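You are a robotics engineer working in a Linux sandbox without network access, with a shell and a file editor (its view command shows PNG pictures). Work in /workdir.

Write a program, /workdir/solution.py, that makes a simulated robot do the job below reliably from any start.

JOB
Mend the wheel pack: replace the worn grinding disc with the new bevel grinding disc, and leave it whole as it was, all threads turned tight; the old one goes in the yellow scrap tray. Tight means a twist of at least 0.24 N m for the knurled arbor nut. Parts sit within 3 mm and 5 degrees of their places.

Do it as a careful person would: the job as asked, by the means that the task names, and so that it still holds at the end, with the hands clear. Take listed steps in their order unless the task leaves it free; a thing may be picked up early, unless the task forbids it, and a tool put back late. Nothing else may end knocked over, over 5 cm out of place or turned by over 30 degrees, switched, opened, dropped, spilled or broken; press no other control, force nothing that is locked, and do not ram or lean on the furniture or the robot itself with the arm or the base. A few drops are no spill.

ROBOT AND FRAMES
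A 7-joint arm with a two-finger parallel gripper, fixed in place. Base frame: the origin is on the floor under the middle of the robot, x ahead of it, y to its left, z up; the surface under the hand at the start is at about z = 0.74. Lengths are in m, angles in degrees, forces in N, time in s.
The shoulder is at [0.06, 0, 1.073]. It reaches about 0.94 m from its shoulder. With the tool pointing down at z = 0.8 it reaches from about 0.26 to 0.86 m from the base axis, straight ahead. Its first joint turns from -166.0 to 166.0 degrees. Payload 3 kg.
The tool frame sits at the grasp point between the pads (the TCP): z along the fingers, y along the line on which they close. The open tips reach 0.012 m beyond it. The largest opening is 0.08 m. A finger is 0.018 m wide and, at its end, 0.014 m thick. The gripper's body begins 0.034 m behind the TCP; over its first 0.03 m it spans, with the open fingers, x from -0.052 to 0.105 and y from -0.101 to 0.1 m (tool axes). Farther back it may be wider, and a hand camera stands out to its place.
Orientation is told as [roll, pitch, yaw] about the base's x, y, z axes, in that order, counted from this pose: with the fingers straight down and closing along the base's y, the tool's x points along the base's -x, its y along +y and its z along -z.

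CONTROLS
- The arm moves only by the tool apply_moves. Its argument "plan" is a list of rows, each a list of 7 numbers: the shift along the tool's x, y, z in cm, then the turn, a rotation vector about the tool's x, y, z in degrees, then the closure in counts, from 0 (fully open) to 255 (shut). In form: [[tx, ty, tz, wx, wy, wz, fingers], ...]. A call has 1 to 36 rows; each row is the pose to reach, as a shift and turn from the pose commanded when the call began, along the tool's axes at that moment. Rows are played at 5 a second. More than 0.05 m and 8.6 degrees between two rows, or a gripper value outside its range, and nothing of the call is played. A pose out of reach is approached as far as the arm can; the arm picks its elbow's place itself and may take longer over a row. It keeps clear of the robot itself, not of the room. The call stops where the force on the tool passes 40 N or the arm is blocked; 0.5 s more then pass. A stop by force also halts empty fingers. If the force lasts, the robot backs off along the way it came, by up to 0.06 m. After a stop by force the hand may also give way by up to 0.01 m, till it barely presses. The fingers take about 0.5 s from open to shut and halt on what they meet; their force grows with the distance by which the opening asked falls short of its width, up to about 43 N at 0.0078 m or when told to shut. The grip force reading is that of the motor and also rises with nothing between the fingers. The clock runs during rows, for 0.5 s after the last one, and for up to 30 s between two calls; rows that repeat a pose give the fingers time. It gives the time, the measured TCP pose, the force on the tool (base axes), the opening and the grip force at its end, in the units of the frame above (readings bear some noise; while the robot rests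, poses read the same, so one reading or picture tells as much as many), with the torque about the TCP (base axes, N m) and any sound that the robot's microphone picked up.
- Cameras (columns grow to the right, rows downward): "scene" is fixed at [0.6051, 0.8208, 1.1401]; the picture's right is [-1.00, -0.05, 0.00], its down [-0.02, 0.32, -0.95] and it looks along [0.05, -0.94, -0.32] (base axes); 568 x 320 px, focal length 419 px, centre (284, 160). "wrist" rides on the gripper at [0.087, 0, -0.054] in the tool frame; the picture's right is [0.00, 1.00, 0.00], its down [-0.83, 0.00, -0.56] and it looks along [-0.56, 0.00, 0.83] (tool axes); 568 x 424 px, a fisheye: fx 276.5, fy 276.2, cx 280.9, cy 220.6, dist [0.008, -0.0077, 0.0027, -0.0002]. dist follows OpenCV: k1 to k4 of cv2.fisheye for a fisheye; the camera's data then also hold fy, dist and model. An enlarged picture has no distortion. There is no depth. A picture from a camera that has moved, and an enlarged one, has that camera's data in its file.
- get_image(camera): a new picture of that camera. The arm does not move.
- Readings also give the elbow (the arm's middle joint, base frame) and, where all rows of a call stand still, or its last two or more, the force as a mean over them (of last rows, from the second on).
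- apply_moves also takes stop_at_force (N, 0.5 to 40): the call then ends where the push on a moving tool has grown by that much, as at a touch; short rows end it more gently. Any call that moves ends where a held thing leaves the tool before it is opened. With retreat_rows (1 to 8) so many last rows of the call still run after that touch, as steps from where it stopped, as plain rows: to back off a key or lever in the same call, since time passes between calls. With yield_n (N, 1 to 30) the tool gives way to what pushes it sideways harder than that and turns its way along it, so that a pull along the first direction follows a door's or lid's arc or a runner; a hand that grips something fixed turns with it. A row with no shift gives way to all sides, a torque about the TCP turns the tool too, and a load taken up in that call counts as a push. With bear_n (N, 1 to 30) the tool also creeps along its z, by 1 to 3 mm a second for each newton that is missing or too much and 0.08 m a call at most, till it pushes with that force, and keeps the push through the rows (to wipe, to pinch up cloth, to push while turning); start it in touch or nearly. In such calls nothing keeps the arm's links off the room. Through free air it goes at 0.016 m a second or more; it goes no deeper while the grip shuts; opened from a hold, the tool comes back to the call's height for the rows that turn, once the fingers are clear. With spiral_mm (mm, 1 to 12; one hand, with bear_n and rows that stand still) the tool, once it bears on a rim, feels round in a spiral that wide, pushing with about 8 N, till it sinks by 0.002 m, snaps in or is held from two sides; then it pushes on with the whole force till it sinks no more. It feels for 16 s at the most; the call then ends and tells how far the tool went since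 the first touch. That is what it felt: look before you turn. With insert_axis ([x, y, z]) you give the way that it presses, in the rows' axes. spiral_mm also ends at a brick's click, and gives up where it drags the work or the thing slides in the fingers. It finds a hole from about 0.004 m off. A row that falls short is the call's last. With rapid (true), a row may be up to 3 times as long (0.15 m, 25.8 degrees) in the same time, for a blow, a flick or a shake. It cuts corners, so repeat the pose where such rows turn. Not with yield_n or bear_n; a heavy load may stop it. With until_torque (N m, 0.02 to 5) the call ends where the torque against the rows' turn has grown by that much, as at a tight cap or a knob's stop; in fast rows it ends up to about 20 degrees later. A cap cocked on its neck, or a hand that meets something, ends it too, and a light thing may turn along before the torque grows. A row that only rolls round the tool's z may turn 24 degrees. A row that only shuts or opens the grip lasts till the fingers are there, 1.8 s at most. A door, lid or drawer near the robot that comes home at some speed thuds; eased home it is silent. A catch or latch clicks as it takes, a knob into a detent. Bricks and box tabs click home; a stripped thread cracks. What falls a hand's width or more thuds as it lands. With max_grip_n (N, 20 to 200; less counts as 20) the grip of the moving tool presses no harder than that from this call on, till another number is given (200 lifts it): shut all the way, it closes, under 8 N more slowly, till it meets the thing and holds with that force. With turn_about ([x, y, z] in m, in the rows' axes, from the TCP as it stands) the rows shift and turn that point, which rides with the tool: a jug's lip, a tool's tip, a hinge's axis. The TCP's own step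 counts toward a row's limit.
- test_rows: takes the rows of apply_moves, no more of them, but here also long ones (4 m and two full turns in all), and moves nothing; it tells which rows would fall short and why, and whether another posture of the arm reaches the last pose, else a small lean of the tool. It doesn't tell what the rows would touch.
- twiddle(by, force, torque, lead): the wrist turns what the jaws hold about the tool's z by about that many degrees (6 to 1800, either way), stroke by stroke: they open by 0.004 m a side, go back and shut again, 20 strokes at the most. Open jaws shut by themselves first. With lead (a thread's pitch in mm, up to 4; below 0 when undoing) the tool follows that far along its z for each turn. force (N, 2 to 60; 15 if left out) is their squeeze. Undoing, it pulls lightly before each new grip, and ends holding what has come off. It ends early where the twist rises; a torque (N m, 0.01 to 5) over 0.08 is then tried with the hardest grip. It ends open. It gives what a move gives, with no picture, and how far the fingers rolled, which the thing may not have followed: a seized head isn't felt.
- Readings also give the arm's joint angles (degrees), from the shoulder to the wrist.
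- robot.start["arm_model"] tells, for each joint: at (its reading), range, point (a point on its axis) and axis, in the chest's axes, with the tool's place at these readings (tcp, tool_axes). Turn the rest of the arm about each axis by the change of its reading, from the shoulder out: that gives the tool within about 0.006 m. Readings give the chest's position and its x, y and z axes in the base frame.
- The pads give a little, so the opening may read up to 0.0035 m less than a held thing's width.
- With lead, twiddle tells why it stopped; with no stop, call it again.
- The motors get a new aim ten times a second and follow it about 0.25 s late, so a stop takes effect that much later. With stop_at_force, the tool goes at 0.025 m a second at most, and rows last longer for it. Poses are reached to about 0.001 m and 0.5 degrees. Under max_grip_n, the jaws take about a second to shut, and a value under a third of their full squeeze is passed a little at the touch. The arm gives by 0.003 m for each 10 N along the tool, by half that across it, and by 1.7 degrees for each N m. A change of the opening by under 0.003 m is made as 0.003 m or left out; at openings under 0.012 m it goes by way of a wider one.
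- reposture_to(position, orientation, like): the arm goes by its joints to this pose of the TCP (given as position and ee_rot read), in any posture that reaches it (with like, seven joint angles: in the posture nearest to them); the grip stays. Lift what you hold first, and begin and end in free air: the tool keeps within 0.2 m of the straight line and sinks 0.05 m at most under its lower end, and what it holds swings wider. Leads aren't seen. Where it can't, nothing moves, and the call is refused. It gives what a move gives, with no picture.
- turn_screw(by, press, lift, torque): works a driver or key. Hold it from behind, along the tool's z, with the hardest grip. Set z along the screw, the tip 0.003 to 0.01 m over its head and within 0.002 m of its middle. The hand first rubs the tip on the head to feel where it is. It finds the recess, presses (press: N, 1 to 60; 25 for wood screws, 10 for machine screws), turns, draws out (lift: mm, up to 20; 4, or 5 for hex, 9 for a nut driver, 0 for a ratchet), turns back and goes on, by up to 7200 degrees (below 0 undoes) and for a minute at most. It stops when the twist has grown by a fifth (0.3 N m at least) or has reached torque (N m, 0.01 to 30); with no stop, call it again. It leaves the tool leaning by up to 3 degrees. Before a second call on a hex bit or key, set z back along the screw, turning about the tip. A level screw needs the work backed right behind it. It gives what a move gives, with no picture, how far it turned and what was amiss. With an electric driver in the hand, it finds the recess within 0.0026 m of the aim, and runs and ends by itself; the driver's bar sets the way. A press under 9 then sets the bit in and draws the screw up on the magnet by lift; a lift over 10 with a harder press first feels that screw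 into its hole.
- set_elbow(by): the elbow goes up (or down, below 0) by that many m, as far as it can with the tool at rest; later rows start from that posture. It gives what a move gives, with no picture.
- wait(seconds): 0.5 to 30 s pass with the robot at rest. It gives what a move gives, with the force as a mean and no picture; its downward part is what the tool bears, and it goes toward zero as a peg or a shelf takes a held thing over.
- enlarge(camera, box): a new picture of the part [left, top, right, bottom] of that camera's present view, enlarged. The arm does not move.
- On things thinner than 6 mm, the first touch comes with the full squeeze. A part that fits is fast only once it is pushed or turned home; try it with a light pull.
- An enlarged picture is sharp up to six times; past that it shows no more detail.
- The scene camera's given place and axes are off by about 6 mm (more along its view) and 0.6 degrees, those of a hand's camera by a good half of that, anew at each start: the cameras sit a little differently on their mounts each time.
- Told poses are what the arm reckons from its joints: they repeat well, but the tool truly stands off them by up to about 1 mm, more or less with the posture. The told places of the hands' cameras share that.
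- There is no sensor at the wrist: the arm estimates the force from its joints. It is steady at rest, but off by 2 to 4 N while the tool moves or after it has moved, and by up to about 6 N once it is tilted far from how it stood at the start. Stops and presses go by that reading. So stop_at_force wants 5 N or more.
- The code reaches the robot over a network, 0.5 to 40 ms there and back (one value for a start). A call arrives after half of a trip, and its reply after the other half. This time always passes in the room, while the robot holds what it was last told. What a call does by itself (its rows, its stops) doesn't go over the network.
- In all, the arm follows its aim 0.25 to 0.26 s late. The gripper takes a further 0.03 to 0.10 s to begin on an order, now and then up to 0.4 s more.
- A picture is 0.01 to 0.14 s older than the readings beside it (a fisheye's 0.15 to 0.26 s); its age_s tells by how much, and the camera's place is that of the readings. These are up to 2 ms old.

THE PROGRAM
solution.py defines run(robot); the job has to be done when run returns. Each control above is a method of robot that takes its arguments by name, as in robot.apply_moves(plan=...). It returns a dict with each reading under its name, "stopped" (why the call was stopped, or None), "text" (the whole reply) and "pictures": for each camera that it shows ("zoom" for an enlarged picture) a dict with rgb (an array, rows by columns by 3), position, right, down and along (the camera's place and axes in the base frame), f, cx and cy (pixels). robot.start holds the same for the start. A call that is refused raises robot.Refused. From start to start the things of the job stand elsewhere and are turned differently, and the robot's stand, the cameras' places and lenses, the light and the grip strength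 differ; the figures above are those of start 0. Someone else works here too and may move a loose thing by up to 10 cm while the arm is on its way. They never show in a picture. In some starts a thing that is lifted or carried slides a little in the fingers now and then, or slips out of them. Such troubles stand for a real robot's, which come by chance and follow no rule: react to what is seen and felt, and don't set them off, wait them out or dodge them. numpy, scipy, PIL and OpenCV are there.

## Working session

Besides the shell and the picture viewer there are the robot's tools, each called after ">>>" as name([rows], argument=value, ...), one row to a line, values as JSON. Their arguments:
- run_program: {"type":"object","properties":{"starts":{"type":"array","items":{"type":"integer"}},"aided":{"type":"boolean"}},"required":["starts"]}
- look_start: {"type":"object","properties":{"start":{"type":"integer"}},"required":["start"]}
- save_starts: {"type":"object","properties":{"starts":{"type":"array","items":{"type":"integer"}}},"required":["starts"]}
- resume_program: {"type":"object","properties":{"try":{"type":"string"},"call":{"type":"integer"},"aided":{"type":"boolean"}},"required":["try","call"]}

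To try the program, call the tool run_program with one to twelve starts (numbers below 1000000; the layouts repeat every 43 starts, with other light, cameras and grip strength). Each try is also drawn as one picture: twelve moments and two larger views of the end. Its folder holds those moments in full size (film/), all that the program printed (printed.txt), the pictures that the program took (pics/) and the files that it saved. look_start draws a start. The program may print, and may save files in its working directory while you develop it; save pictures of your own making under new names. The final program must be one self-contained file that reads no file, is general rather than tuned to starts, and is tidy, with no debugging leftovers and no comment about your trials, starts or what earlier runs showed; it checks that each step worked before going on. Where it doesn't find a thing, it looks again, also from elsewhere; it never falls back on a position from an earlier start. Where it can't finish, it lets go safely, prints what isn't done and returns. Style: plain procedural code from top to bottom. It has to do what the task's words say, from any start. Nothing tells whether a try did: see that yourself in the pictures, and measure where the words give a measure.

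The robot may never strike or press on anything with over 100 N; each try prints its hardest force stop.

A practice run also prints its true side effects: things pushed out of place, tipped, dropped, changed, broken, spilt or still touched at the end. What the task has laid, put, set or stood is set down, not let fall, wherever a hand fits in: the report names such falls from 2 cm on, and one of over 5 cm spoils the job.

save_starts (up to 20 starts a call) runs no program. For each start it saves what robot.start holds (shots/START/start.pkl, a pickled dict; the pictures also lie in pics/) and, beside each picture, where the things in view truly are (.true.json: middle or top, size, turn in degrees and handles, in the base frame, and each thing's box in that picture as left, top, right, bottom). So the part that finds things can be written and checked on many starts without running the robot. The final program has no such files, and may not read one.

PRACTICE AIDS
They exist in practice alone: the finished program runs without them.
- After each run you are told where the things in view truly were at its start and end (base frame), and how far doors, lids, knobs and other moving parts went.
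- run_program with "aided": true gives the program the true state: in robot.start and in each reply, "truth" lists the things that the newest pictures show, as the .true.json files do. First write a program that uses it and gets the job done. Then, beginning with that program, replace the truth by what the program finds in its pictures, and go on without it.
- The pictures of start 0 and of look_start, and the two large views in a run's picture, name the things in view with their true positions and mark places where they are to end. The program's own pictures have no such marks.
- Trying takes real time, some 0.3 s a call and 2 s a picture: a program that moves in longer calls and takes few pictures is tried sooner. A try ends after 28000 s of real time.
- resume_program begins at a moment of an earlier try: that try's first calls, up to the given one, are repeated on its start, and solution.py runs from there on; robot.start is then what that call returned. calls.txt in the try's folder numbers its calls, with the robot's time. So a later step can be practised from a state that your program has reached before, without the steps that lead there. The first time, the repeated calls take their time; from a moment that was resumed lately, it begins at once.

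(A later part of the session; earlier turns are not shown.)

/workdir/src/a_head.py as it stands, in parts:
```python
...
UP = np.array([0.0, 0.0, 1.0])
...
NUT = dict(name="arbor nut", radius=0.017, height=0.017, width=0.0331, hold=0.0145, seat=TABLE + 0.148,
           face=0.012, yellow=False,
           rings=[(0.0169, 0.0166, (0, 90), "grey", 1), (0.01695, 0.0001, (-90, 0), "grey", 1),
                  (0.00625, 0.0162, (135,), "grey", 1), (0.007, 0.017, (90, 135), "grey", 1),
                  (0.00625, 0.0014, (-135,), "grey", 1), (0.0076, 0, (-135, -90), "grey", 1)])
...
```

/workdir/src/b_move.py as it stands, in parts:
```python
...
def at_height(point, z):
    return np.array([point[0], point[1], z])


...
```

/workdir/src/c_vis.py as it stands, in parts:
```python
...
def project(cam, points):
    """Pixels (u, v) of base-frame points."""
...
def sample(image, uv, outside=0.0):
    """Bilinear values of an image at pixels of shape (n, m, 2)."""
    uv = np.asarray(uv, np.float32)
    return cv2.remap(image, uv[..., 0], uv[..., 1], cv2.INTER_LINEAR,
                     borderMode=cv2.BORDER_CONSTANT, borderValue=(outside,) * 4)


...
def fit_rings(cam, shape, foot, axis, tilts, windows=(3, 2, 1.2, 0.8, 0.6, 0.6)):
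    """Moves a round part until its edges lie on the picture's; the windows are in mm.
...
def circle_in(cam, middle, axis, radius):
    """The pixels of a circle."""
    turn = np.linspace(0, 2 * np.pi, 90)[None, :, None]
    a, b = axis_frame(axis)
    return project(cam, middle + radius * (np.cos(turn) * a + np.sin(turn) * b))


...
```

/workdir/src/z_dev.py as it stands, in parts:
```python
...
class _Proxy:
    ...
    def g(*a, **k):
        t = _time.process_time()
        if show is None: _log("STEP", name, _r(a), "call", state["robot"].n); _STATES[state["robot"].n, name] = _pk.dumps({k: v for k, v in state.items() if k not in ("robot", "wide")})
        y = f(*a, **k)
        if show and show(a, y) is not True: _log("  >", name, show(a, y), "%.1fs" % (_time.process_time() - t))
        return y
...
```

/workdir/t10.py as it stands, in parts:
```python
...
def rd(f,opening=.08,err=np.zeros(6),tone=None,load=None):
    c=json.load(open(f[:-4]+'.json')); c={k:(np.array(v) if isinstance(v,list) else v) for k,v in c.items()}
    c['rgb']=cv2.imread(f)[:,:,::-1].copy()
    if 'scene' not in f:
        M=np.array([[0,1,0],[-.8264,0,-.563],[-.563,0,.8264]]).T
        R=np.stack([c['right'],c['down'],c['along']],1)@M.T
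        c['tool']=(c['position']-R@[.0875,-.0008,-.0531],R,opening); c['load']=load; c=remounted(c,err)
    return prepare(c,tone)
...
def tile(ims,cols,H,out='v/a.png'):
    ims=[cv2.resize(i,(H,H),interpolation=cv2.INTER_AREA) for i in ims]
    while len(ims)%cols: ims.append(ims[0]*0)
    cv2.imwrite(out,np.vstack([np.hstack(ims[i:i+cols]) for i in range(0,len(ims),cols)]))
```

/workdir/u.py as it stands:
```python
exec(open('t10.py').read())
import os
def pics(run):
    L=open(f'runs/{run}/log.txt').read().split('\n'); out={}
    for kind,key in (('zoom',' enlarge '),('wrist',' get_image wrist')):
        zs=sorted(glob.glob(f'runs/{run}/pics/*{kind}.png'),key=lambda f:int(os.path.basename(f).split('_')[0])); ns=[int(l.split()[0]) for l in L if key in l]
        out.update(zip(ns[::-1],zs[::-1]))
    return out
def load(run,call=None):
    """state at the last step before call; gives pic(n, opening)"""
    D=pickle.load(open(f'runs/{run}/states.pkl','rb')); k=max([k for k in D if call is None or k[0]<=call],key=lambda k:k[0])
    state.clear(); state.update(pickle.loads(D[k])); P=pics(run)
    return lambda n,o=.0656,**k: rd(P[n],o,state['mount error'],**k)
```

>>> run_program(starts=[100,101,102,103,104,105,106,107,108,109,110,111])

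```text
start 100: the program ran to its end; ended at 586 s after 255 calls; force stops 0; side effects: none; picture: runs/042_start100/film.png
truly, at the start (base frame, m): grinding arbor middle [0.553, 0.078, 0.822], turned -88.0 degrees; flat grinding disc middle [0.553, 0.078, 0.804], turned -88.0 degrees; red spacer middle [0.553, 0.078, 0.817], turned -88.0 degrees; conical grinding disc middle [0.553, 0.078, 0.834], turned -88.0 degrees; purple spacer middle [0.553, 0.078, 0.853], turned -88.0 degrees; bevel grinding disc middle [0.745, -0.143, 0.755], turned 55.0 degrees; clamp flange middle [0.553, 0.078, 0.882], turned -88.0 degrees; knurled arbor nut middle [0.553, 0.078, 0.896], turned -88.0 degrees; worn grinding disc middle [0.553, 0.078, 0.869], turned -88.0 degrees; yellow scrap tray top [0.772, 0.284, 0.744], turned -63.0 degrees
truly, at the end (base frame, m): grinding arbor middle [0.552, 0.078, 0.822], turned -90.0 degrees; flat grinding disc middle [0.552, 0.078, 0.804], turned -93.0 degrees; red spacer middle [0.552, 0.078, 0.817], turned -94.0 degrees; conical grinding disc middle [0.552, 0.078, 0.834], turned -94.0 degrees; purple spacer middle [0.552, 0.078, 0.853], turned -95.0 degrees; bevel grinding disc middle [0.552, 0.078, 0.869], turned 47.0 degrees; clamp flange middle [0.552, 0.078, 0.882], turned -99.0 degrees; knurled arbor nut middle [0.552, 0.078, 0.896], turned 95.0 degrees; worn grinding disc middle [0.772, 0.284, 0.751], turned -108.0 degrees; yellow scrap tray top [0.772, 0.284, 0.744], turned -62.0 degrees
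The nut is tight: 0.40 N m.
The wheel pack is mended.
sim time 585.8 calls 255

start 101: the program ran to its end; ended at 211 s after 61 calls; force stops 0; side effects: pack nut is still touched; picture: runs/042_start101/film.png
truly, at the start (base frame, m): grinding arbor middle [0.287, 0.428, 0.822], turned -52.0 degrees; flat grinding disc middle [0.287, 0.428, 0.804], turned -52.0 degrees; red spacer middle [0.287, 0.428, 0.817], turned -52.0 degrees; conical grinding disc middle [0.287, 0.428, 0.834], turned -52.0 degrees; bevel grinding disc middle [0.488, 0.499, 0.758], turned 141.0 degrees; clamp flange middle [0.287, 0.428, 0.882], turned -52.0 degrees; knurled arbor nut middle [0.287, 0.428, 0.896], turned -52.0 degrees; worn grinding disc middle [0.287, 0.428, 0.869], turned -52.0 degrees; yellow scrap tray top [0.223, 0.642, 0.744], turned -22.0 degrees; scrap tray middle [0.223, 0.642, 0.754], turned -22.0 degrees
truly, at the end (base frame, m): grinding arbor middle [0.287, 0.428, 0.822], turned -52.0 degrees; flat grinding disc middle [0.287, 0.428, 0.804], turned -52.0 degrees; red spacer middle [0.287, 0.428, 0.817], turned -52.0 degrees; conical grinding disc middle [0.287, 0.428, 0.834], turned -52.0 degrees; bevel grinding disc middle [0.488, 0.499, 0.758], turned 141.0 degrees; clamp flange middle [0.287, 0.428, 0.882], turned -52.0 degrees; knurled arbor nut middle [0.287, 0.428, 1.032], turned 32.0 degrees; worn grinding disc middle [0.287, 0.428, 0.869], turned -52.0 degrees; yellow scrap tray top [0.223, 0.642, 0.744], turned -22.0 degrees; scrap tray middle [0.223, 0.642, 0.754], turned -22.0 degrees; peg board middle [0.531, 0.437, 0.752], turned -47.0 degrees; blue sealing cap middle [0.581, 0.617, 0.758], turned -55.0 degrees
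Setback: it found no way there; nothing moved.
Setback: it found no way there; nothing moved.
Setback: it found no way there; nothing moved.
Setback: it found no way there; nothing moved.
Setback: it found no way there; nothing moved.
Setback: it found no way there; nothing moved.
Setback: it found no way there; nothing moved.
Setback: it found no way there; nothing moved.
Not done: take the nut off; take the flange off; put the worn disc in the scrap tray; fit the new disc; put the flange back; screw the nut on; tighten the nut; check the result.
sim time 211.3 calls 61

start 102: the program ran to its end; ended at 1158 s after 649 calls; force stops 0; side effects: none; picture: runs/042_start102/film.png
truly, at the start (base frame, m): grinding arbor middle [0.406, 0.529, 0.822], turned -19.0 degrees; blue spacer middle [0.406, 0.529, 0.792], turned -19.0 degrees; flat grinding disc middle [0.406, 0.529, 0.804], turned -19.0 degrees; red spacer middle [0.406, 0.529, 0.817], turned -19.0 degrees; conical grinding disc middle [0.406, 0.529, 0.834], turned -19.0 degrees; purple spacer middle [0.406, 0.529, 0.853], turned -19.0 degrees; bevel grinding disc middle [0.54, 0.522, 0.751], turned -18.0 degrees; clamp flange middle [0.406, 0.529, 0.882], turned -19.0 degrees; knurled arbor nut middle [0.406, 0.529, 0.896], turned -19.0 degrees; worn grinding disc middle [0.406, 0.529, 0.869], turned -19.0 degrees; yellow scrap tray top [0.152, 0.678, 0.744], turned -38.0 degrees
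truly, at the end (base frame, m): grinding arbor middle [0.406, 0.529, 0.822], turned -19.0 degrees; blue spacer middle [0.406, 0.529, 0.792], turned -19.0 degrees; flat grinding disc middle [0.406, 0.529, 0.804], turned -19.0 degrees; red spacer middle [0.406, 0.529, 0.817], turned -19.0 degrees; conical grinding disc middle [0.406, 0.529, 0.834], turned -18.0 degrees; purple spacer middle [0.406, 0.529, 0.853], turned -18.0 degrees; bevel grinding disc middle [0.54, 0.522, 0.751], turned -18.0 degrees; clamp flange middle [0.406, 0.529, 0.882], turned -18.0 degrees; knurled arbor nut middle [0.332, 0.388, 0.757], turned -142.0 degrees; worn grinding disc middle [0.406, 0.529, 0.869], turned -18.0 degrees; yellow scrap tray top [0.152, 0.678, 0.744], turned -38.0 degrees; scrap tray middle [0.152, 0.678, 0.754], turned -38.0 degrees; blue sealing cap middle [0.475, 0.747, 0.758], turned -10.0 degrees
Setback: the arbor nut does not lie right side up.
Setback: the arbor nut is no longer where it was.
Setback: the arbor nut does not lie right side up.
Setback: the arbor nut does not lie right side up.
Not done: take the nut off; take the flange off; put the worn disc in the scrap tray; fit the new disc; put the flange back; screw the nut on; tighten the nut; check the result.
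sim time 1158.5 calls 649

start 103: the program ran to its end; ended at 587 s after 249 calls; force stops 0; side effects: none; picture: runs/042_start103/film.png
truly, at the start (base frame, m): grinding arbor middle [0.485, 0.673, 0.822], turned -29.0 degrees; flat grinding disc middle [0.485, 0.673, 0.804], turned -29.0 degrees; red spacer middle [0.485, 0.673, 0.817], turned -29.0 degrees; conical grinding disc middle [0.485, 0.673, 0.834], turned -29.0 degrees; purple spacer middle [0.485, 0.673, 0.853], turned -29.0 degrees; bevel grinding disc middle [0.5, 0.448, 0.751], turned -9.0 degrees; clamp flange middle [0.485, 0.673, 0.882], turned -29.0 degrees; knurled arbor nut middle [0.485, 0.673, 0.896], turned -29.0 degrees; worn grinding disc middle [0.485, 0.673, 0.869], turned -29.0 degrees; yellow scrap tray top [0.313, 0.618, 0.744], turned -42.0 degrees
truly, at the end (base frame, m): grinding arbor middle [0.486, 0.672, 0.822], turned -31.0 degrees; flat grinding disc middle [0.486, 0.672, 0.804], turned -33.0 degrees; red spacer middle [0.486, 0.672, 0.817], turned -34.0 degrees; conical grinding disc middle [0.486, 0.672, 0.834], turned -34.0 degrees; bevel grinding disc middle [0.486, 0.672, 0.869], turned 42.0 degrees; clamp flange middle [0.486, 0.672, 0.882], turned -57.0 degrees; knurled arbor nut middle [0.486, 0.672, 0.896], turned -20.0 degrees; worn grinding disc middle [0.315, 0.617, 0.751], turned -2.0 degrees; yellow scrap tray top [0.313, 0.618, 0.744], turned -42.0 degrees; scrap tray middle [0.313, 0.618, 0.754], turned -42.0 degrees; blue sealing cap middle [0.617, 0.652, 0.758], turned -55.0 degrees; peg board middle [0.628, 0.38, 0.752], turned -43.0 degrees
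The nut is tight: 0.52 N m.
The wheel pack is mended.
sim time 587.0 calls 249

start 104: the program ran to its end; ended at 562 s after 242 calls; force stops 0; side effects: none; picture: runs/042_start104/film.png
truly, at the start (base frame, m): grinding arbor middle [0.331, 0.636, 0.822], turned 10.0 degrees; flat grinding disc middle [0.331, 0.636, 0.804], turned 10.0 degrees; red spacer middle [0.331, 0.636, 0.817], turned 10.0 degrees; conical grinding disc middle [0.331, 0.636, 0.834], turned 10.0 degrees; purple spacer middle [0.331, 0.636, 0.853], turned 10.0 degrees; bevel grinding disc middle [0.494, 0.558, 0.752], turned -148.0 degrees; clamp flange middle [0.331, 0.636, 0.882], turned 10.0 degrees; knurled arbor nut middle [0.331, 0.636, 0.896], turned 10.0 degrees; worn grinding disc middle [0.331, 0.636, 0.869], turned 10.0 degrees; yellow scrap tray top [0.113, 0.746, 0.744], turned -35.0 degrees; scrap tray middle [0.113, 0.746, 0.754], turned -35.0 degrees
truly, at the end (base frame, m): grinding arbor middle [0.331, 0.636, 0.822], turned 10.0 degrees; blue spacer middle [0.331, 0.636, 0.792], turned 9.0 degrees; flat grinding disc middle [0.331, 0.636, 0.804], turned 9.0 degrees; red spacer middle [0.331, 0.636, 0.817], turned 9.0 degrees; conical grinding disc middle [0.331, 0.636, 0.834], turned 8.0 degrees; purple spacer middle [0.331, 0.636, 0.853], turned 8.0 degrees; bevel grinding disc middle [0.332, 0.636, 0.869], turned -146.0 degrees; clamp flange middle [0.331, 0.635, 0.882], turned 7.0 degrees; knurled arbor nut middle [0.331, 0.636, 0.896], turned 26.0 degrees; worn grinding disc middle [0.114, 0.746, 0.751], turned 37.0 degrees; yellow scrap tray top [0.113, 0.747, 0.744], turned -35.0 degrees
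The nut is tight: 0.31 N m.
The wheel pack is mended.
sim time 562.5 calls 242

start 105: the program ran to its end; ended at 1170 s after 668 calls; force stops 0; side effects: none; picture: runs/042_start105/film.png
truly, at the start (base frame, m): grinding arbor middle [0.518, 0.38, 0.822], turned -46.0 degrees; blue spacer middle [0.518, 0.38, 0.792], turned -46.0 degrees; flat grinding disc middle [0.518, 0.38, 0.804], turned -46.0 degrees; red spacer middle [0.518, 0.38, 0.817], turned -46.0 degrees; conical grinding disc middle [0.518, 0.38, 0.834], turned -46.0 degrees; purple spacer middle [0.518, 0.38, 0.853], turned -46.0 degrees; bevel grinding disc middle [0.694, 0.385, 0.754], turned 15.0 degrees; clamp flange middle [0.518, 0.38, 0.882], turned -46.0 degrees; knurled arbor nut middle [0.518, 0.38, 0.896], turned -46.0 degrees; worn grinding disc middle [0.518, 0.38, 0.869], turned -46.0 degrees; yellow scrap tray top [0.382, 0.595, 0.744], turned -37.0 degrees
truly, at the end (base frame, m): grinding arbor middle [0.518, 0.38, 0.822], turned -46.0 degrees; blue spacer middle [0.518, 0.38, 0.792], turned -46.0 degrees; flat grinding disc middle [0.518, 0.38, 0.804], turned -46.0 degrees; red spacer middle [0.518, 0.38, 0.817], turned -46.0 degrees; conical grinding disc middle [0.518, 0.38, 0.834], turned -46.0 degrees; purple spacer middle [0.518, 0.38, 0.853], turned -46.0 degrees; bevel grinding disc middle [0.694, 0.385, 0.754], turned 15.0 degrees; clamp flange middle [0.518, 0.38, 0.882], turned -46.0 degrees; knurled arbor nut middle [0.316, 0.439, 0.748], turned -62.0 degrees; worn grinding disc middle [0.518, 0.38, 0.869], turned -46.0 degrees; yellow scrap tray top [0.382, 0.595, 0.744], turned -37.0 degrees; scrap tray middle [0.382,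 0.595, 0.754], turned -37.0 degrees; peg board middle [0.711, 0.251, 0.752], turned -56.0 degrees; blue sealing cap middle [0.652, 0.475, 0.758], turned -55.0 degrees
Setback: the arbor nut slipped out of the fingers.
Setback: the arbor nut does not lie right side up.
Setback: the arbor nut slipped out of the fingers.
Setback: the arbor nut slipped out of the fingers.
Not done: take the nut off; take the flange off; put the worn disc in the scrap tray; fit the new disc; put the flange back; screw the nut on; tighten the nut; check the result.
sim time 1169.7 calls 668

start 106: the program ran to its end; ended at 1147 s after 649 calls; force stops 0; side effects: pack nut on the floor; picture: runs/042_start106/film.png
truly, at the start (base frame, m): grinding arbor middle [0.463, 0.584, 0.822], turned -43.0 degrees; blue spacer middle [0.463, 0.584, 0.792], turned -43.0 degrees; flat grinding disc middle [0.463, 0.584, 0.804], turned -43.0 degrees; red spacer middle [0.463, 0.584, 0.817], turned -43.0 degrees; conical grinding disc middle [0.463, 0.584, 0.834], turned -43.0 degrees; purple spacer middle [0.463, 0.584, 0.853], turned -43.0 degrees; bevel grinding disc middle [0.515, 0.399, 0.747], turned 56.0 degrees; clamp flange middle [0.463, 0.584, 0.882], turned -43.0 degrees; knurled arbor nut middle [0.463, 0.584, 0.896], turned -43.0 degrees; worn grinding disc middle [0.463, 0.584, 0.869], turned -43.0 degrees; yellow scrap tray top [0.312, 0.668, 0.744], turned -28.0 degrees
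truly, at the end (base frame, m): grinding arbor middle [0.463, 0.584, 0.822], turned -43.0 degrees; blue spacer middle [0.463, 0.584, 0.792], turned -43.0 degrees; flat grinding disc middle [0.463, 0.584, 0.804], turned -43.0 degrees; red spacer middle [0.463, 0.584, 0.817], turned -43.0 degrees; conical grinding disc middle [0.463, 0.584, 0.834], turned -43.0 degrees; purple spacer middle [0.463, 0.584, 0.853], turned -43.0 degrees; bevel grinding disc middle [0.463, 0.584, 0.869], turned 70.0 degrees; clamp flange middle [0.462, 0.583, 0.882], turned -48.0 degrees; worn grinding disc middle [0.314, 0.669, 0.751], turned -3.0 degrees; yellow scrap tray top [0.315, 0.669, 0.744], turned -28.0 degrees; blue sealing cap middle [0.652, 0.617, 0.758], turned -55.0 degrees; scrap tray middle [0.315, 0.669, 0.754], turned -28.0 degrees; leaflet middle [0.753, 0.702, 0.873], turned -45.0 degrees; peg board middle [0.708, 0.406, 0.752], turned -45.0 degrees
Setback: the arbor nut slipped out of the fingers.
Setback: the arbor nut slipped out of the fingers.
Setback: the arbor nut slipped out of the fingers.
Setback: the arbor nut is not in sight.
Setback: the arbor nut is not in sight.
Setback: the arbor nut is not in sight.
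Not done: screw the nut on; tighten the nut; check the result.
sim time 1147.4 calls 649

start 107: the program ran to its end; ended at 567 s after 243 calls; force stops 0; side effects: none; picture: runs/042_start107/film.png
truly, at the start (base frame, m): grinding arbor middle [0.487, 0.615, 0.822], turned -34.0 degrees; flat grinding disc middle [0.487, 0.615, 0.804], turned -34.0 degrees; red spacer middle [0.487, 0.615, 0.817], turned -34.0 degrees; conical grinding disc middle [0.487, 0.615, 0.834], turned -34.0 degrees; purple spacer middle [0.487, 0.615, 0.853], turned -34.0 degrees; bevel grinding disc middle [0.446, 0.422, 0.747], turned 33.0 degrees; clamp flange middle [0.487, 0.615, 0.882], turned -34.0 degrees; knurled arbor nut middle [0.487, 0.615, 0.896], turned -34.0 degrees; worn grinding disc middle [0.487, 0.615, 0.869], turned -34.0 degrees; yellow scrap tray top [0.313, 0.704, 0.744], turned -19.0 degrees
truly, at the end (base frame, m): grinding arbor middle [0.487, 0.615, 0.822], turned -35.0 degrees; flat grinding disc middle [0.486, 0.615, 0.804], turned -35.0 degrees; red spacer middle [0.486, 0.615, 0.817], turned -36.0 degrees; conical grinding disc middle [0.486, 0.615, 0.834], turned -36.0 degrees; bevel grinding disc middle [0.486, 0.615, 0.869], turned 38.0 degrees; clamp flange middle [0.486, 0.614, 0.882], turned -37.0 degrees; knurled arbor nut middle [0.487, 0.615, 0.896], turned 163.0 degrees; worn grinding disc middle [0.315, 0.704, 0.751], turned -52.0 degrees; yellow scrap tray top [0.314, 0.703, 0.744], turned -19.0 degrees; scrap tray middle [0.314, 0.703, 0.754], turned -19.0 degrees; blue sealing cap middle [0.616, 0.581, 0.758], turned -55.0 degrees
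The nut is tight: 0.41 N m.
The wheel pack is mended.
sim time 567.2 calls 243

start 108: the program ran to its end; ended at 630 s after 264 calls; force stops 0; side effects: none; picture: runs/042_start108/film.png
truly, at the start (base frame, m): grinding arbor middle [0.628, 0.532, 0.822], turned -80.0 degrees; flat grinding disc middle [0.628, 0.532, 0.804], turned -80.0 degrees; red spacer middle [0.628, 0.532, 0.817], turned -80.0 degrees; conical grinding disc middle [0.628, 0.532, 0.834], turned -80.0 degrees; purple spacer middle [0.628, 0.532, 0.853], turned -80.0 degrees; bevel grinding disc middle [0.689, 0.366, 0.747], turned 53.0 degrees; clamp flange middle [0.628, 0.532, 0.882], turned -80.0 degrees; knurled arbor nut middle [0.628, 0.532, 0.896], turned -80.0 degrees; worn grinding disc middle [0.628, 0.532, 0.869], turned -80.0 degrees; yellow scrap tray top [0.437, 0.649, 0.744], turned -42.0 degrees
truly, at the end (base frame, m): grinding arbor middle [0.629, 0.531, 0.822], turned -83.0 degrees; flat grinding disc middle [0.629, 0.531, 0.804], turned -86.0 degrees; red spacer middle [0.629, 0.531, 0.817], turned -87.0 degrees; conical grinding disc middle [0.629, 0.531, 0.834], turned -88.0 degrees; purple spacer middle [0.629, 0.531, 0.853], turned -89.0 degrees; bevel grinding disc middle [0.628, 0.532, 0.869], turned 66.0 degrees; clamp flange middle [0.629, 0.532, 0.882], turned -90.0 degrees; knurled arbor nut middle [0.629, 0.531, 0.896], turned 114.0 degrees; worn grinding disc middle [0.438, 0.647, 0.751], turned -36.0 degrees; yellow scrap tray top [0.438, 0.649, 0.744], turned -42.0 degrees; scrap tray middle [0.438, 0.649, 0.754], turned -42.0 degrees
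Setback: the clamp flange slipped out of the fingers.
The nut is tight: 0.64 N m.
The wheel pack is mended.
sim time 630.5 calls 264

start 109: the program ran to its end; ended at 601 s after 289 calls; force stops 0; side effects: none; picture: runs/042_start109/film.png
truly, at the start (base frame, m): grinding arbor middle [0.418, 0.583, 0.822], turned -39.0 degrees; blue spacer middle [0.418, 0.583, 0.792], turned -39.0 degrees; flat grinding disc middle [0.418, 0.583, 0.804], turned -39.0 degrees; red spacer middle [0.418, 0.583, 0.817], turned -39.0 degrees; conical grinding disc middle [0.418, 0.583, 0.834], turned -39.0 degrees; purple spacer middle [0.418, 0.583, 0.853], turned -39.0 degrees; bevel grinding disc middle [0.405, 0.42, 0.753], turned 65.0 degrees; clamp flange middle [0.418, 0.583, 0.882], turned -39.0 degrees; knurled arbor nut middle [0.418, 0.583, 0.896], turned -39.0 degrees; worn grinding disc middle [0.418, 0.583, 0.869], turned -39.0 degrees; yellow scrap tray top [0.247, 0.662, 0.744], turned -68.0 degrees; peg board middle [0.525, 0.371, 0.752], turned -66.0 degrees; scrap tray middle [0.247, 0.662, 0.754], turned -68.0 degrees
truly, at the end (base frame, m): grinding arbor middle [0.418, 0.582, 0.822], turned -40.0 degrees; blue spacer middle [0.418, 0.582, 0.792], turned -41.0 degrees; flat grinding disc middle [0.418, 0.582, 0.804], turned -41.0 degrees; red spacer middle [0.418, 0.582, 0.817], turned -42.0 degrees; conical grinding disc middle [0.418, 0.582, 0.834], turned -42.0 degrees; purple spacer middle [0.418, 0.582, 0.853], turned -43.0 degrees; bevel grinding disc middle [0.419, 0.583, 0.869], turned 68.0 degrees; clamp flange middle [0.418, 0.582, 0.882], turned -48.0 degrees; knurled arbor nut middle [0.418, 0.582,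 0.896], turned 15.0 degrees; worn grinding disc middle [0.247, 0.661, 0.751], turned -37.0 degrees; yellow scrap tray top [0.247, 0.662, 0.744], turned -68.0 degrees; peg board middle [0.525, 0.371, 0.752], turned -66.0 degrees; scrap tray middle [0.247, 0.662, 0.754], turned -68.0 degrees
Setback: the arbor nut slipped out of the fingers.
Setback: the arbor nut slipped out of the fingers.
The nut is tight: 0.47 N m.
The wheel pack is mended.
sim time 601.2 calls 289

start 110: the program ran to its end; ended at 839 s after 316 calls; force stops 0; side effects: none; picture: runs/042_start110/film.png
truly, at the start (base frame, m): grinding arbor middle [0.469, 0.643, 0.822], turned -52.0 degrees; flat grinding disc middle [0.469, 0.643, 0.804], turned -52.0 degrees; red spacer middle [0.469, 0.643, 0.817], turned -52.0 degrees; conical grinding disc middle [0.469, 0.643, 0.834], turned -52.0 degrees; purple spacer middle [0.469, 0.643, 0.853], turned -52.0 degrees; bevel grinding disc middle [0.421, 0.336, 0.754], turned 136.0 degrees; clamp flange middle [0.469, 0.643, 0.882], turned -52.0 degrees; knurled arbor nut middle [0.469, 0.643, 0.896], turned -52.0 degrees; worn grinding disc middle [0.469, 0.643, 0.869], turned -52.0 degrees; yellow scrap tray top [0.22, 0.62, 0.744], turned -77.0 degrees; scrap tray middle [0.22, 0.62, 0.754], turned -77.0 degrees; peg board middle [0.554, 0.347, 0.752], turned -29.0 degrees; blue sealing cap middle [0.581, 0.617, 0.758], turned -55.0 degrees
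truly, at the end (base frame, m): grinding arbor middle [0.468, 0.641, 0.822], turned -68.0 degrees; flat grinding disc middle [0.468, 0.641, 0.804], turned -72.0 degrees; red spacer middle [0.468, 0.641, 0.817], turned -72.0 degrees; conical grinding disc middle [0.468, 0.641, 0.834], turned -74.0 degrees; purple spacer middle [0.468, 0.642, 0.853], turned -75.0 degrees; bevel grinding disc middle [0.468, 0.641, 0.869], turned -179.0 degrees; clamp flange middle [0.468, 0.641, 0.882], turned -76.0 degrees; knurled arbor nut middle [0.468, 0.641, 0.896], turned 107.0 degrees; worn grinding disc middle [0.219, 0.619, 0.751], turned -57.0 degrees; yellow scrap tray top [0.22, 0.62, 0.744], turned -77.0 degrees; scrap tray middle [0.22, 0.62, 0.754], turned -77.0 degrees; peg board middle [0.554, 0.347, 0.752], turned -29.0 degrees; blue sealing cap middle [0.581, 0.617, 0.758], turned -55.0 degrees
Setback: the new disc sat askew in the fingers.
Setback: the new disc slipped out of the fingers.
Setback: the new disc slipped out of the fingers.
The nut is tight: 0.59 N m.
The wheel pack is mended.
sim time 838.8 calls 316

start 111: the program ran to its end; ended at 608 s after 260 calls; force stops 0; side effects: none; picture: runs/042_start111/film.png
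truly, at the start (base frame, m): grinding arbor middle [0.464, 0.661, 0.822], turned -63.0 degrees; flat grinding disc middle [0.464, 0.661, 0.804], turned -63.0 degrees; red spacer middle [0.464, 0.661, 0.817], turned -63.0 degrees; conical grinding disc middle [0.464, 0.661, 0.834], turned -63.0 degrees; purple spacer middle [0.464, 0.661, 0.853], turned -63.0 degrees; bevel grinding disc middle [0.491, 0.421, 0.747], turned -56.0 degrees; clamp flange middle [0.464, 0.661, 0.882], turned -63.0 degrees; knurled arbor nut middle [0.464, 0.661, 0.896], turned -63.0 degrees; worn grinding disc middle [0.464, 0.661, 0.869], turned -63.0 degrees; yellow scrap tray top [0.28, 0.744, 0.744], turned -12.0 degrees; peg board middle [0.63, 0.353, 0.752], turned -31.0 degrees
truly, at the end (base frame, m): grinding arbor middle [0.464, 0.66, 0.822], turned -65.0 degrees; flat grinding disc middle [0.465, 0.66, 0.804], turned -68.0 degrees; red spacer middle [0.465, 0.66, 0.817], turned -69.0 degrees; conical grinding disc middle [0.465, 0.66, 0.834], turned -70.0 degrees; purple spacer middle [0.465, 0.66, 0.853], turned -71.0 degrees; bevel grinding disc middle [0.465, 0.66, 0.869], turned -11.0 degrees; clamp flange middle [0.464, 0.66, 0.882], turned -74.0 degrees; knurled arbor nut middle [0.464, 0.66, 0.896], turned 108.0 degrees; worn grinding disc middle [0.279, 0.744, 0.751], turned -80.0 degrees; yellow scrap tray top [0.28, 0.745, 0.744], turned -12.0 degrees; scrap tray middle [0.28, 0.745, 0.754], turned -12.0 degrees; blue sealing cap middle [0.616, 0.652, 0.758], turned -55.0 degrees
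The nut is tight: 0.49 N m.
The wheel pack is mended.
sim time 607.8 calls 260
```

```bash
cd /workdir
sed -n '/STEP take_off/,$p' runs/042_start101/log.txt | cut -c1-230 | head -34; echo; grep -E "STEP|PRINT|plan_|locate|sight|measure_hold" runs/042_start102/log.txt | cut -c1-150 | sed -n 8,50p
```

```text
STEP take_off ['arbor nut'] call 25
    26 t30 mv1 g104  [0.2874, 0.4306, 0.9451] [0.0, -0.3, 16.9] F [-0.4, 1.4, 0.2] Tz -0.01 o 0.0469 j [76, 0, -14, 139, 0, 41, 45] e0.00  
    27 t30 mv1 g104  [0.2872, 0.4265, 0.945] [0.3, 0.1, 16.9] F [0.3, 2.4, 1.4] Tz 0.04 o 0.0469 j [76, 0, -14, 139, 0, 40, 45] e-0.00  
    29 enlarge wrist [214, 185, 348, 319]
  > locate ('arbor nut', [0.2865, 0.4286, 0.8883], 'tilt 0.0 share 1.00', 'tint', True) 0.0s
  > over_pack ([0.2865, 0.4286, 0.8883], [0.2867, 0.4287, 0.74], [0.4, -1.4, 0.0]) 0.1s
    30 t32 mv1 g104  [0.287, 0.4286, 0.9275] [-0.2, 0.1, 17.3] F [0.8, 1.9, 1.6] Tz -0.12 o 0.0469 j [75, 2, -13, 139, 1, 38, 44] e0.00  
    31 t34 mv7 g104 7 [0.2869, 0.4288, 0.9025] [-0.2, 0.1, 17.3] F [0.5, 1.6, 2.4] Tz -0.07 o 0.0469 j [75, 6, -13, 140, 2, 35, 43] e0.01  
    32 t35 mv1 g104  [0.2869, 0.4288, 0.9026] [0.2, -0.2, 17.3] F [0.5, 1.4, 2.4] Tz -0.08 o 0.0469 j [75, 6, -13, 140, 2, 34, 43] e0.01  
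    33 t58 twiddle {'by': -360, 'force': 30, 'lead': -1.75, 'torque': 1.0} [0.2867, 0.4284, 0.9043] [-0.1, -0.2, -162.8] F [0.3, 2.0, 0.0] o 0.0508 j [50, 5, 12, 140, -2, 35, -134] e-0.01 -360.0 None
    34 t63 mv22 g98  [0.2863, 0.4282, 0.9043] [-0.1, 0.1, 38.7] F [-0.2, 1.2, 0.3] Tz 0.0 o 0.0508 j [56, 5, 6, 140, -1, 35, 24] e-0.00  
    35 t64 mv3 g98  [0.2865, 0.4288, 0.9041] [-0.1, 0.0, 17.0] F [0.4, 1.2, 1.3] Tz -0.12 o 0.0508 j [57, 5, 5, 140, -1, 35, 46] e-0.00  
    36 t115 twiddle {'by': -720, 'force': 30, 'lead': -1.75, 'torque': 0.3} [0.287, 0.4285, 0.9082] [0.0, -0.4, -162.6] F [0.7, 0.4, 0.8] o 0.0508 j [31, 6, 30, 140, -4, 36, -132] e-0.02 -720.0 None
    37 t120 mv22 g98  [0.2866, 0.4285, 0.9084] [-0.1, 0.0, 38.6] F [0.7, 1.2, 1.0] Tz 0.0 o 0.0508 j [40, 5, 22, 140, -3, 35, 26] e-0.01  
    38 t121 mv3 g98  [0.2868, 0.4284, 0.9084] [-0.1, 0.0, 17.2] F [0.5, 1.1, 0.3] Tz -0.01 o 0.0508 j [41, 5, 21, 140, -3, 35, 47] e-0.01  
    39 t173 twiddle {'by': -720, 'force': 30, 'lead': -1.75, 'torque': 0.3} [0.2866, 0.4283, 0.9125] [0.4, -0.6, -162.0] F [0.8, -0.1, 1.2] o 0.0508 j [6, 8, 56, 139, -10, 37, -128] e-0.04 -720.0 None
    40 t178 mv22 g98  [0.2868, 0.4287, 0.9128] [-0.2, -0.1, 38.9] F [0.5, 0.8, -0.2] Tz 0.02 o 0.0508 j [22, 5, 40, 140, -6, 36, 28] e-0.02  
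    41 t179 mv3 g98  [0.2864, 0.4287, 0.9127] [0.2, 0.2, 16.8] F [0.5, 1.3, -0.2] Tz -0.05 o 0.0508 j [24, 5, 38, 140, -5, 36, 49] e-0.02  
    42 t203 twiddle {'by': -720, 'force': 30, 'lead': -1.75, 'torque': 0.3} [0.2876, 0.4284, 0.9192] [0.0, 0.0, -72.9] F [-0.2, 1.5, -0.5] o 0.0327 j [-17, 18, 78, 139, -28, 41, -206] e-0.10 -450.0 it has come off its thread and i
    43 t204 mv1 g255  [0.2876, 0.4284, 0.9192] [0.0, -0.1, -72.9] F [0.0, 1.4, -0.4] Tz -0.1 o 0.0327 j [-17, 18, 78, 139, -28, 41, -206] e-0.10  
    44 t204 mv2 g255 12 [0.2875, 0.4279, 0.9264] [0.0, -0.1, -72.8] F [0.5, 0.3, -1.5] Tz 0.04 o 0.0327 j [-21, 20, 82, 138, -30, 43, -204] e-0.11  
    45 t205 mv1 g255  [0.2877, 0.4277, 0.9453] [0.0, -0.1, -72.8] F [0.0, 0.0, -2.0] Tz -0.01 o 0.0327 j [-27, 23, 89, 137, -32, 47, -202] e-0.12  
    46 t206 mv3 g255  [0.2872, 0.4275, 1.0396] [0.0, -0.1, -72.9] F [-0.2, 1.6, -1.5] Tz 0.01 o 0.0327 j [-38, 36, 107, 131, -38, 66, -197] e-0.18  
PRINT Setback: it found no way there; nothing moved.
STEP back_off [] call 47
STEP lay_aside ['arbor nut'] call 47
    48 t207 mv1 g255  [0.2872, 0.4277, 1.0402] [0.0, -0.1, -72.8] F [0.0, 1.9, -1.3] Tz 0.02 o 0.0327 j [-38, 36, 107, 131, -38, 66, -197] e-0.18  
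PRINT Setback: it found no way there; nothing moved.
STEP back_off [] call 49
STEP lay_aside ['arbor nut'] call 49
    50 t208 mv1 g255  [0.2872, 0.4277, 1.0402] [0.0, -0.1, -72.8] F [-0.2, 2.0, -1.6] Tz 0.01 o 0.0327 j [-38, 36, 107, 131, -38, 66, -197] e-0.18  
PRINT Setback: it found no way there; nothing moved.
STEP back_off [] call 51
STEP lay_aside ['arbor nut'] call 51

STEP take_off ['arbor nut'] call 25
  > locate ('arbor nut', [0.4062, 0.5287, 0.8882], 'tilt 0.0 share 1.00', 'tint', True) 0.0s
  > locate ('arbor nut', [0.3075, 0.3783, 0.9296], 'tilt 0.3 share 0.96', 'tint', True) 0.1s
  > sight ([-0.3, -0.1, 15.3], [0.0, -0.0]) 0.1s
  > measure_hold ([0.0, 0.0, 15.1], [-0.0, -0.0], np.True_) 0.1s
  > plan_release ([0.3164, 0.3888, 0.7561], 'spin -0 lean 0') 0.1s
  > locate ('arbor nut', [0.317, 0.3885, 0.74], 'tilt 0.4 share 0.88', 'tint', True) 0.1s
  > sight [-0.0, -0.0, -1.0] 0.2s
STEP pick_up ['arbor nut'] call 61
  > locate ('arbor nut', [0.3169, 0.3887, 0.7562], 'tilt 179.1 share 0.75', 'tint', True) 2.5s
  > sight [-0.0, -0.0, -1.0] 2.5s
  > locate ('arbor nut', [0.4093, 0.54, 0.7762], 'tilt 100.0 share 0.49', 'tint', True) 2.8s
  > sight none 2.8s
  > locate ('arbor nut', [0.3698, 0.4622, 0.7645], 'tilt 148.7 share 0.26', 'tint', True) 2.5s
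  > sight none 2.5s
  > locate ('arbor nut', [0.4479, 0.5733, 0.7567], 'tilt 148.9 share 0.41', 'tint', True) 2.2s
  > sight none 2.2s
  > locate ('arbor nut', [0.4253, 0.5972, 0.7636], 'tilt 94.7 share 0.37', 'tint', True) 2.1s
  > sight none 2.1s
  > locate ('arbor nut', [0.4802, 0.6219, 0.7636], 'tilt 151.9 share 0.48', 'tint', True) 2.3s
  > sight none 2.3s
  > plan_grip ([0.3216, 0.3877, 0.7566], 'spin 111 lean 33') 0.1s
  > locate ('arbor nut', [0.3163, 0.3885, 0.7398], 'tilt 0.3 share 0.95', 'tint', True) 0.1s
  > sight [-0.0, -0.0, -1.0] 0.1s
  > measure_hold ([-4.1, 0.0, 2.8], [31.1, -0.3], False) 0.0s
  > plan_release ([0.3063, 0.3788, 0.7633], 'spin 70 lean 56') 0.7s
STEP pick_up ['arbor nut'] call 98
  > locate ('arbor nut', [0.3063, 0.3801, 0.7495], 'tilt 89.5 share 0.74', 'tint', True) 2.3s
  > sight [0.6, -0.8, 0.01] 2.3s
  > locate ('arbor nut', [0.3944, 0.5087, 0.7877], 'tilt 72.9 share 0.51', 'tint', True) 2.1s
  > sight none 2.1s
  > locate ('arbor nut', [0.4677, 0.5722, 0.7521], 'tilt 78.5 share 0.36', 'tint', True) 2.1s
  > sight none 2.1s
  > locate ('arbor nut', [0.3848, 0.4529, 0.7694], 'tilt 96.3 share 0.30', 'tint', True) 2.3s
  > sight none 2.4s
  > locate ('arbor nut', [0.493, 0.6264, 0.7425], 'tilt 27.2 share 0.47', 'tint', True) 2.5s
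  > sight none 2.6s
  > locate ('arbor nut', [0.461, 0.6479, 0.7381], 'tilt 27.7 share 0.47', 'tint', True) 2.5s
  > sight none 2.5s
  > plan_grip ([0.3123, 0.3721, 0.7546], 'spin 71 lean 0') 0.0s
  > locate ('arbor nut', [0.3154, 0.3641, 0.7573], 'tilt 89.0 share 0.93', 'tint', True) 0.1s
  > sight [0.6, -0.8, -0.02] 0.1s
  > plan_grip ([0.3112, 0.3697, 0.7624], 'spin 71 lean 0') 0.0s
```

```bash
cd /workdir && cat >> u.py <<'E'
import re
def locs(run):
    """logged locate results with picture, opening, mount error"""
    L=open(f'runs/{run}/log.txt').read().split('\n'); P=pics(run); o=.08; err=np.zeros(6); out=[]; n=0; g=0; off=np.zeros(3)
    for i,l in enumerate(L):
        if ' enlarge ' in l: n=int(l.split()[0])
        m=re.search(r' o ([\d.]+) ',l)
        if m: o=float(m[1])
        m=re.search(r' g(\d+) ',l)
        if m: g=int(m[1])
        if '> calibrate' in l: err=np.array(eval(l[l.index('('):l.rindex(')')+1])[0])
        if '> locate' in l:
            v=eval(l[l.index('('):l.rindex(')')+1]); out.append(dict(n=n,name=v[0],f=P[n],foot=np.array(v[1]),o=o,err=err,share=float(v[2].split()[-1]),tilt=float(v[2].split()[1]),shut=g==255,next=L[i+1].strip()))
    return out
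def crop(c,p,r,size=400,gamma=.55):
    u,v=project(c,p); r=c['f']*r/np.linalg.norm(p-c['position']); h=size/2
    im=cv2.warpAffine(c['rgb'][:,:,::-1],np.array([[h/r,0,h-u*h/r],[0,h/r,h-v*h/r]]),(size,size),flags=cv2.INTER_CUBIC)
    return np.ascontiguousarray(np.uint8(255*(im/255.)**gamma))
E
for s in 105 106 109; do echo == $s; grep -E "STEP (screw|tigh|mount|scrap)|PRINT|plan_|locate \('arbor nut.*share (0.[6-9]|1)|sight \[" runs/042_start$s/log.txt | cut -c1-120 | sed -n '7,$p' | head -42; done
```

```text
== 105
  > locate ('arbor nut', [0.3795, 0.266, 0.9291], 'tilt 0.1 share 0.88', 'tint', True) 0.2s
  > plan_release ([0.3876, 0.2708, 0.7571], 'spin -0 lean 0') 0.1s
  > locate ('arbor nut', [0.3875, 0.2716, 0.7401], 'tilt 0.2 share 0.91', 'tint', True) 0.1s
  > sight [-0.0, -0.0, -1.0] 0.1s
  > locate ('arbor nut', [0.3875, 0.2723, 0.7414], 'tilt 2.0 share 0.77', 'tint', True) 2.3s
  > sight [-0.0, -0.0, -1.0] 2.3s
  > plan_grip ([0.3918, 0.27, 0.7577], 'spin 111 lean 33') 0.1s
  > locate ('arbor nut', [0.387, 0.2713, 0.7402], 'tilt 0.6 share 0.80', 'tint', True) 0.1s
  > sight [-0.0, -0.0, -1.0] 0.1s
PRINT Setback: the arbor nut slipped out of the fingers.
  > locate ('arbor nut', [0.3735, 0.264, 0.7423], 'tilt 2.4 share 0.77', 'tint', True) 2.2s
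  > sight [-0.0, -0.0, -1.0] 2.2s
  > plan_grip ([0.3782, 0.2625, 0.758], 'spin 121 lean 33') 0.1s
  > locate ('arbor nut', [0.3731, 0.2628, 0.7404], 'tilt 0.4 share 0.71', 'tint', True) 0.1s
  > sight [-0.0, -0.0, -1.0] 0.1s
  > plan_release ([0.3776, 0.271, 0.7628], 'spin 69 lean 56') 0.9s
  > locate ('arbor nut', [0.3817, 0.2693, 0.7485], 'tilt 89.5 share 1.00', 'tint', True) 0.0s
  > sight [0.33, -0.94, 0.01] 0.1s
  > plan_grip ([0.385, 0.2598, 0.7536], 'spin 70 lean 0') 0.0s
  > locate ('arbor nut', [0.3843, 0.2508, 0.7563], 'tilt 89.0 share 0.90', 'tint', True) 0.1s
  > sight [0.33, -0.94, -0.02] 0.1s
  > plan_grip ([0.382, 0.2574, 0.7614], 'spin 71 lean 0') 0.0s
  > locate ('arbor nut', [0.3847, 0.2505, 0.7569], 'tilt 88.6 share 0.85', 'tint', True) 0.1s
  > sight [0.33, -0.94, -0.02] 0.1s
  > plan_release ([0.3782, 0.2693, 0.7618], 'spin 69 lean 56') 1.7s
  > locate ('arbor nut', [0.3751, 0.2762, 0.7574], 'tilt 173.8 share 0.69', 'tint', True) 0.1s
  > sight [0.02, -0.11, -0.99] 0.2s
  > locate ('arbor nut', [0.3872, 0.2815, 0.7219], 'tilt 26.9 share 0.77', 'tint', True) 2.3s
  > sight [0.45, -0.02, -0.89] 2.3s
  > locate ('arbor nut', [0.3757, 0.2759, 0.7457], 'tilt 5.0 share 0.74', 'tint', True) 2.3s
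  > sight [-0.0, -0.0, -1.0] 2.4s
  > locate ('arbor nut', [0.3758, 0.2757, 0.7435], 'tilt 5.0 share 0.76', 'tint', True) 2.4s
  > sight [-0.0, -0.0, -1.0] 2.4s
  > plan_grip ([0.3806, 0.2736, 0.7575], 'spin 111 lean 33') 0.1s
  > locate ('arbor nut', [0.3768, 0.274, 0.7575], 'tilt 179.1 share 0.82', 'tint', True) 0.1s
  > sight [-0.0, -0.0, -1.0] 0.1s
  > plan_release ([0.3777, 0.2707, 0.7637], 'spin 69 lean 56') 1.0s
  > locate ('arbor nut', [0.3823, 0.2747, 0.7499], 'tilt 89.8 share 0.74', 'tint', True) 2.3s
  > sight [0.32, -0.95, 0.0] 2.3s
  > plan_grip ([0.3856, 0.2653, 0.755], 'spin 70 lean 0') 0.0s
  > locate ('arbor nut', [0.3798, 0.2722, 0.7569], 'tilt 90.5 share 0.94', 'tint', True) 0.1s
  > sight [0.33, -0.95, -0.01] 0.1s
== 106
PRINT Setback: the arbor nut slipped out of the fingers.
  > locate ('arbor nut', [0.3748, 0.4633, 0.7414], 'tilt 1.7 share 0.82', 'tint', True) 0.2s
  > sight [-0.0, -0.0, -1.0] 0.2s
  > plan_grip ([0.377, 0.459, 0.758], 'spin 60 lean 33') 0.2s
  > locate ('arbor nut', [0.375, 0.4629, 0.7398], 'tilt 0.4 share 0.92', 'tint', True) 0.1s
  > sight [-0.0, -0.0, -1.0] 0.1s
  > plan_release ([0.3737, 0.4334, 0.7637], 'spin -68 lean 56') 0.9s
  > locate ('arbor nut', [0.3752, 0.4414, 0.7479], 'tilt 89.0 share 0.76', 'tint', True) 0.1s
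  > sight [-0.97, 0.23, 0.02] 0.1s
  > plan_grip ([0.3655, 0.4437, 0.753], 'spin -69 lean 0') 0.0s
  > locate ('arbor nut', [0.3569, 0.442, 0.7567], 'tilt 88.8 share 0.96', 'tint', True) 0.1s
  > sight [-0.97, 0.24, -0.02] 0.1s
  > plan_grip ([0.3637, 0.4403, 0.7618], 'spin -69 lean 0') 0.0s
  > locate ('arbor nut', [0.3743, 0.4374, 0.7552], 'tilt 88.9 share 0.90', 'tint', True) 0.1s
  > sight [-0.97, 0.24, 0.02] 0.1s
PRINT Setback: the arbor nut slipped out of the fingers.
  > locate ('arbor nut', [0.359, 0.4445, 0.7489], 'tilt 90.5 share 0.76', 'tint', True) 2.7s
  > sight [0.97, -0.25, -0.01] 2.7s
  > plan_grip ([0.3686, 0.442, 0.7538], 'spin 111 lean 0') 0.0s
  > locate ('arbor nut', [0.3572, 0.4417, 0.7561], 'tilt 90.0 share 0.94', 'tint', True) 0.1s
  > sight [0.97, -0.25, 0.0] 0.1s
  > plan_grip ([0.3685, 0.4388, 0.7608], 'spin 111 lean 20') 0.0s
  > locate ('arbor nut', [0.3733, 0.4379, 0.7565], 'tilt 90.1 share 0.71', 'tint', True) 0.1s
  > sight [0.97, -0.25, 0.0] 0.1s
  > plan_release ([0.3638, 0.4334, 0.7589], 'spin -69 lean 55') 2.0s
  > locate ('arbor nut', [0.36, 0.4346, 0.7584], 'tilt 177.6 share 0.71', 'tint', True) 0.1s
  > plan_release ([0.2726, 0.4837, 0.7538], 'spin 0 lean 0') 0.1s
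STEP scrap ['worn disc'] call 161
  > plan_release ([0.3125, 0.6692, 0.757], 'spin 27 lean 0') 0.1s
STEP mount ['new disc'] call 186
  > plan_grip ([0.5146, 0.3994, 0.7545], 'spin 0 lean 0') 0.0s
STEP mount ['clamp flange'] call 218
  > plan_grip ([0.2722, 0.4843, 0.7531], 'spin 0 lean 0') 0.0s
STEP screw_on [] call 248
  > locate ('arbor nut', [0.358, 0.4354, 0.7418], 'tilt 1.9 share 0.80', 'tint', True) 0.2s
  > sight [-0.0, -0.0, -1.0] 0.2s
  > plan_grip ([0.3629, 0.4352, 0.758], 'spin 120 lean 33') 0.1s
  > locate ('arbor nut', [0.3584, 0.4347, 0.7398], 'tilt 0.5 share 0.93', 'tint', True) 0.1s
  > sight [-0.0, -0.0, -1.0] 0.2s
  > plan_release ([0.3725, 0.4338, 0.7632], 'spin -69 lean 56') 1.0s
  > locate ('arbor nut', [0.3723, 0.4344, 0.7564], 'tilt 88.0 share 1.00', 'tint', True) 0.1s
  > sight [-0.94, 0.33, 0.04] 0.1s
== 109
  > locate ('arbor nut', [0.3242, 0.429, 0.9293], 'tilt 0.7 share 0.93', 'tint', True) 0.1s
  > plan_release ([0.2982, 0.4427, 0.7568], 'spin -0 lean 0') 0.1s
PRINT Setback: the arbor nut slipped out of the fingers.
  > locate ('arbor nut', [0.3163, 0.4322, 0.7411], 'tilt 1.7 share 0.84', 'tint', True) 0.2s
  > plan_grip ([0.3164, 0.4323, 0.7546], 'spin -10 lean 0') 0.0s
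  > locate ('arbor nut', [0.3167, 0.432, 0.7399], 'tilt 0.2 share 0.94', 'tint', True) 0.1s
PRINT Setback: the arbor nut slipped out of the fingers.
  > locate ('arbor nut', [0.3165, 0.4326, 0.7409], 'tilt 1.9 share 0.83', 'tint', True) 0.2s
  > plan_grip ([0.3166, 0.4327, 0.7543], 'spin -10 lean 0') 0.0s
  > locate ('arbor nut', [0.3163, 0.4321, 0.7402], 'tilt 0.3 share 0.94', 'tint', True) 0.1s
  > locate ('arbor nut', [0.3238, 0.429, 0.9314], 'tilt 0.6 share 0.92', 'tint', True) 0.1s
  > plan_release ([0.2982, 0.4427, 0.7551], 'spin -0 lean 0') 0.1s
  > locate ('arbor nut', [0.2985, 0.4423, 0.7401], 'tilt 0.4 share 0.94', 'tint', True) 0.1s
  > plan_release ([0.2085, 0.4827, 0.7543], 'spin 0 lean 0') 0.1s
STEP scrap ['worn disc'] call 131
  > plan_release ([0.2476, 0.6612, 0.757], 'spin -13 lean 0') 0.1s
STEP mount ['new disc'] call 157
  > sight [-0.21, -0.1, 0.97] 0.1s
  > plan_grip ([0.4036, 0.4204, 0.7597], 'spin -0 lean 14') 0.0s
  > sight [-0.22, -0.11, 0.97] 0.1s
STEP mount ['clamp flange'] call 188
  > plan_grip ([0.2084, 0.4833, 0.7526], 'spin 0 lean 0') 0.0s
STEP screw_on [] call 217
  > locate ('arbor nut', [0.2981, 0.4429, 0.7413], 'tilt 1.8 share 0.82', 'tint', True) 0.2s
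  > plan_grip ([0.2982, 0.4431, 0.7546], 'spin -0 lean 0') 0.0s
  > locate ('arbor nut', [0.298, 0.4423, 0.7402], 'tilt 0.3 share 0.95', 'tint', True) 0.1s
  > locate ('arbor nut', [0.2979, 0.4426, 0.7909], 'tilt 0.7 share 1.00', 'tint', True) 0.1s
  > locate ('arbor nut', [0.4178, 0.5831, 0.9309], 'tilt 0.3 share 0.94', 'tint', True) 0.1s
  > locate ('arbor nut', [0.4183, 0.5823, 0.8884], 'tilt 0.0 share 0.98', 'tint', True) 0.0s
STEP tighten [] call 257
  > locate ('arbor nut', [0.4188, 0.5825, 0.8884], 'tilt 0.0 share 0.89', 'tint', True) 0.0s
PRINT The nut is tight: 0.47 N m.
  > locate ('arbor nut', [0.4187, 0.5823, 0.8879], 'tilt 0.0 share 1.00', 'tint', True) 0.0s
PRINT The wheel pack is mended.
```

```bash
cd /workdir && cat > t30.py <<'E'
exec(open('u.py').read())
ims=[]
def chamfer(cam,foot,axis):
    foot = fit_rings(cam, dict(NUT, rings=NUT["rings"][:2]), foot, axis, False, (1, 0.6, 0.6))[0]
    face = foot + NUT["height"] * axis * (axis[2] > 0)
    radii = np.arange(0.0095, 0.004, -0.00005)
    grey = np.vstack([sample(cam["grey"], circle_in(cam, face, axis, radius)) for radius in radii])
    off_face = np.abs(grey - grey[:10].mean(0)) > 0.06
    return np.median(radii[np.argmax(off_face, 0)] * off_face.any(0))
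for s,ks in ((102,[0,1,2,4,5]),(105,[0,1,2,7,9]),(106,[0,1,2,3,4]),(109,[0,1,3,4,6])):
    I=[i for i in locs(f'042_start{s}') if i['name']=='arbor nut' and i['foot'][2]<.762 and i['share']>.68 and (i['tilt']<6 or i['tilt']>174)]
    for k in ks:
        i=I[k]; c=rd(i['f'],i['o'],i['err']); top=at_height(i['foot'],i['foot'][2]+(.017 if i['tilt']<90 else 0))
        im=crop(c,top,.02,300,.45); cv2.putText(im,'%d n%d %s %.1f'%(s,i['n'],'INV' if '-1.0]' in i['next'] else 'up',1000*chamfer(c,top-.017*UP,UP)),(3,18),0,.6,(0,0,255),2); ims.append(im)
tile(ims,5,300)
E
python t30.py
```

```text
(no output)
```

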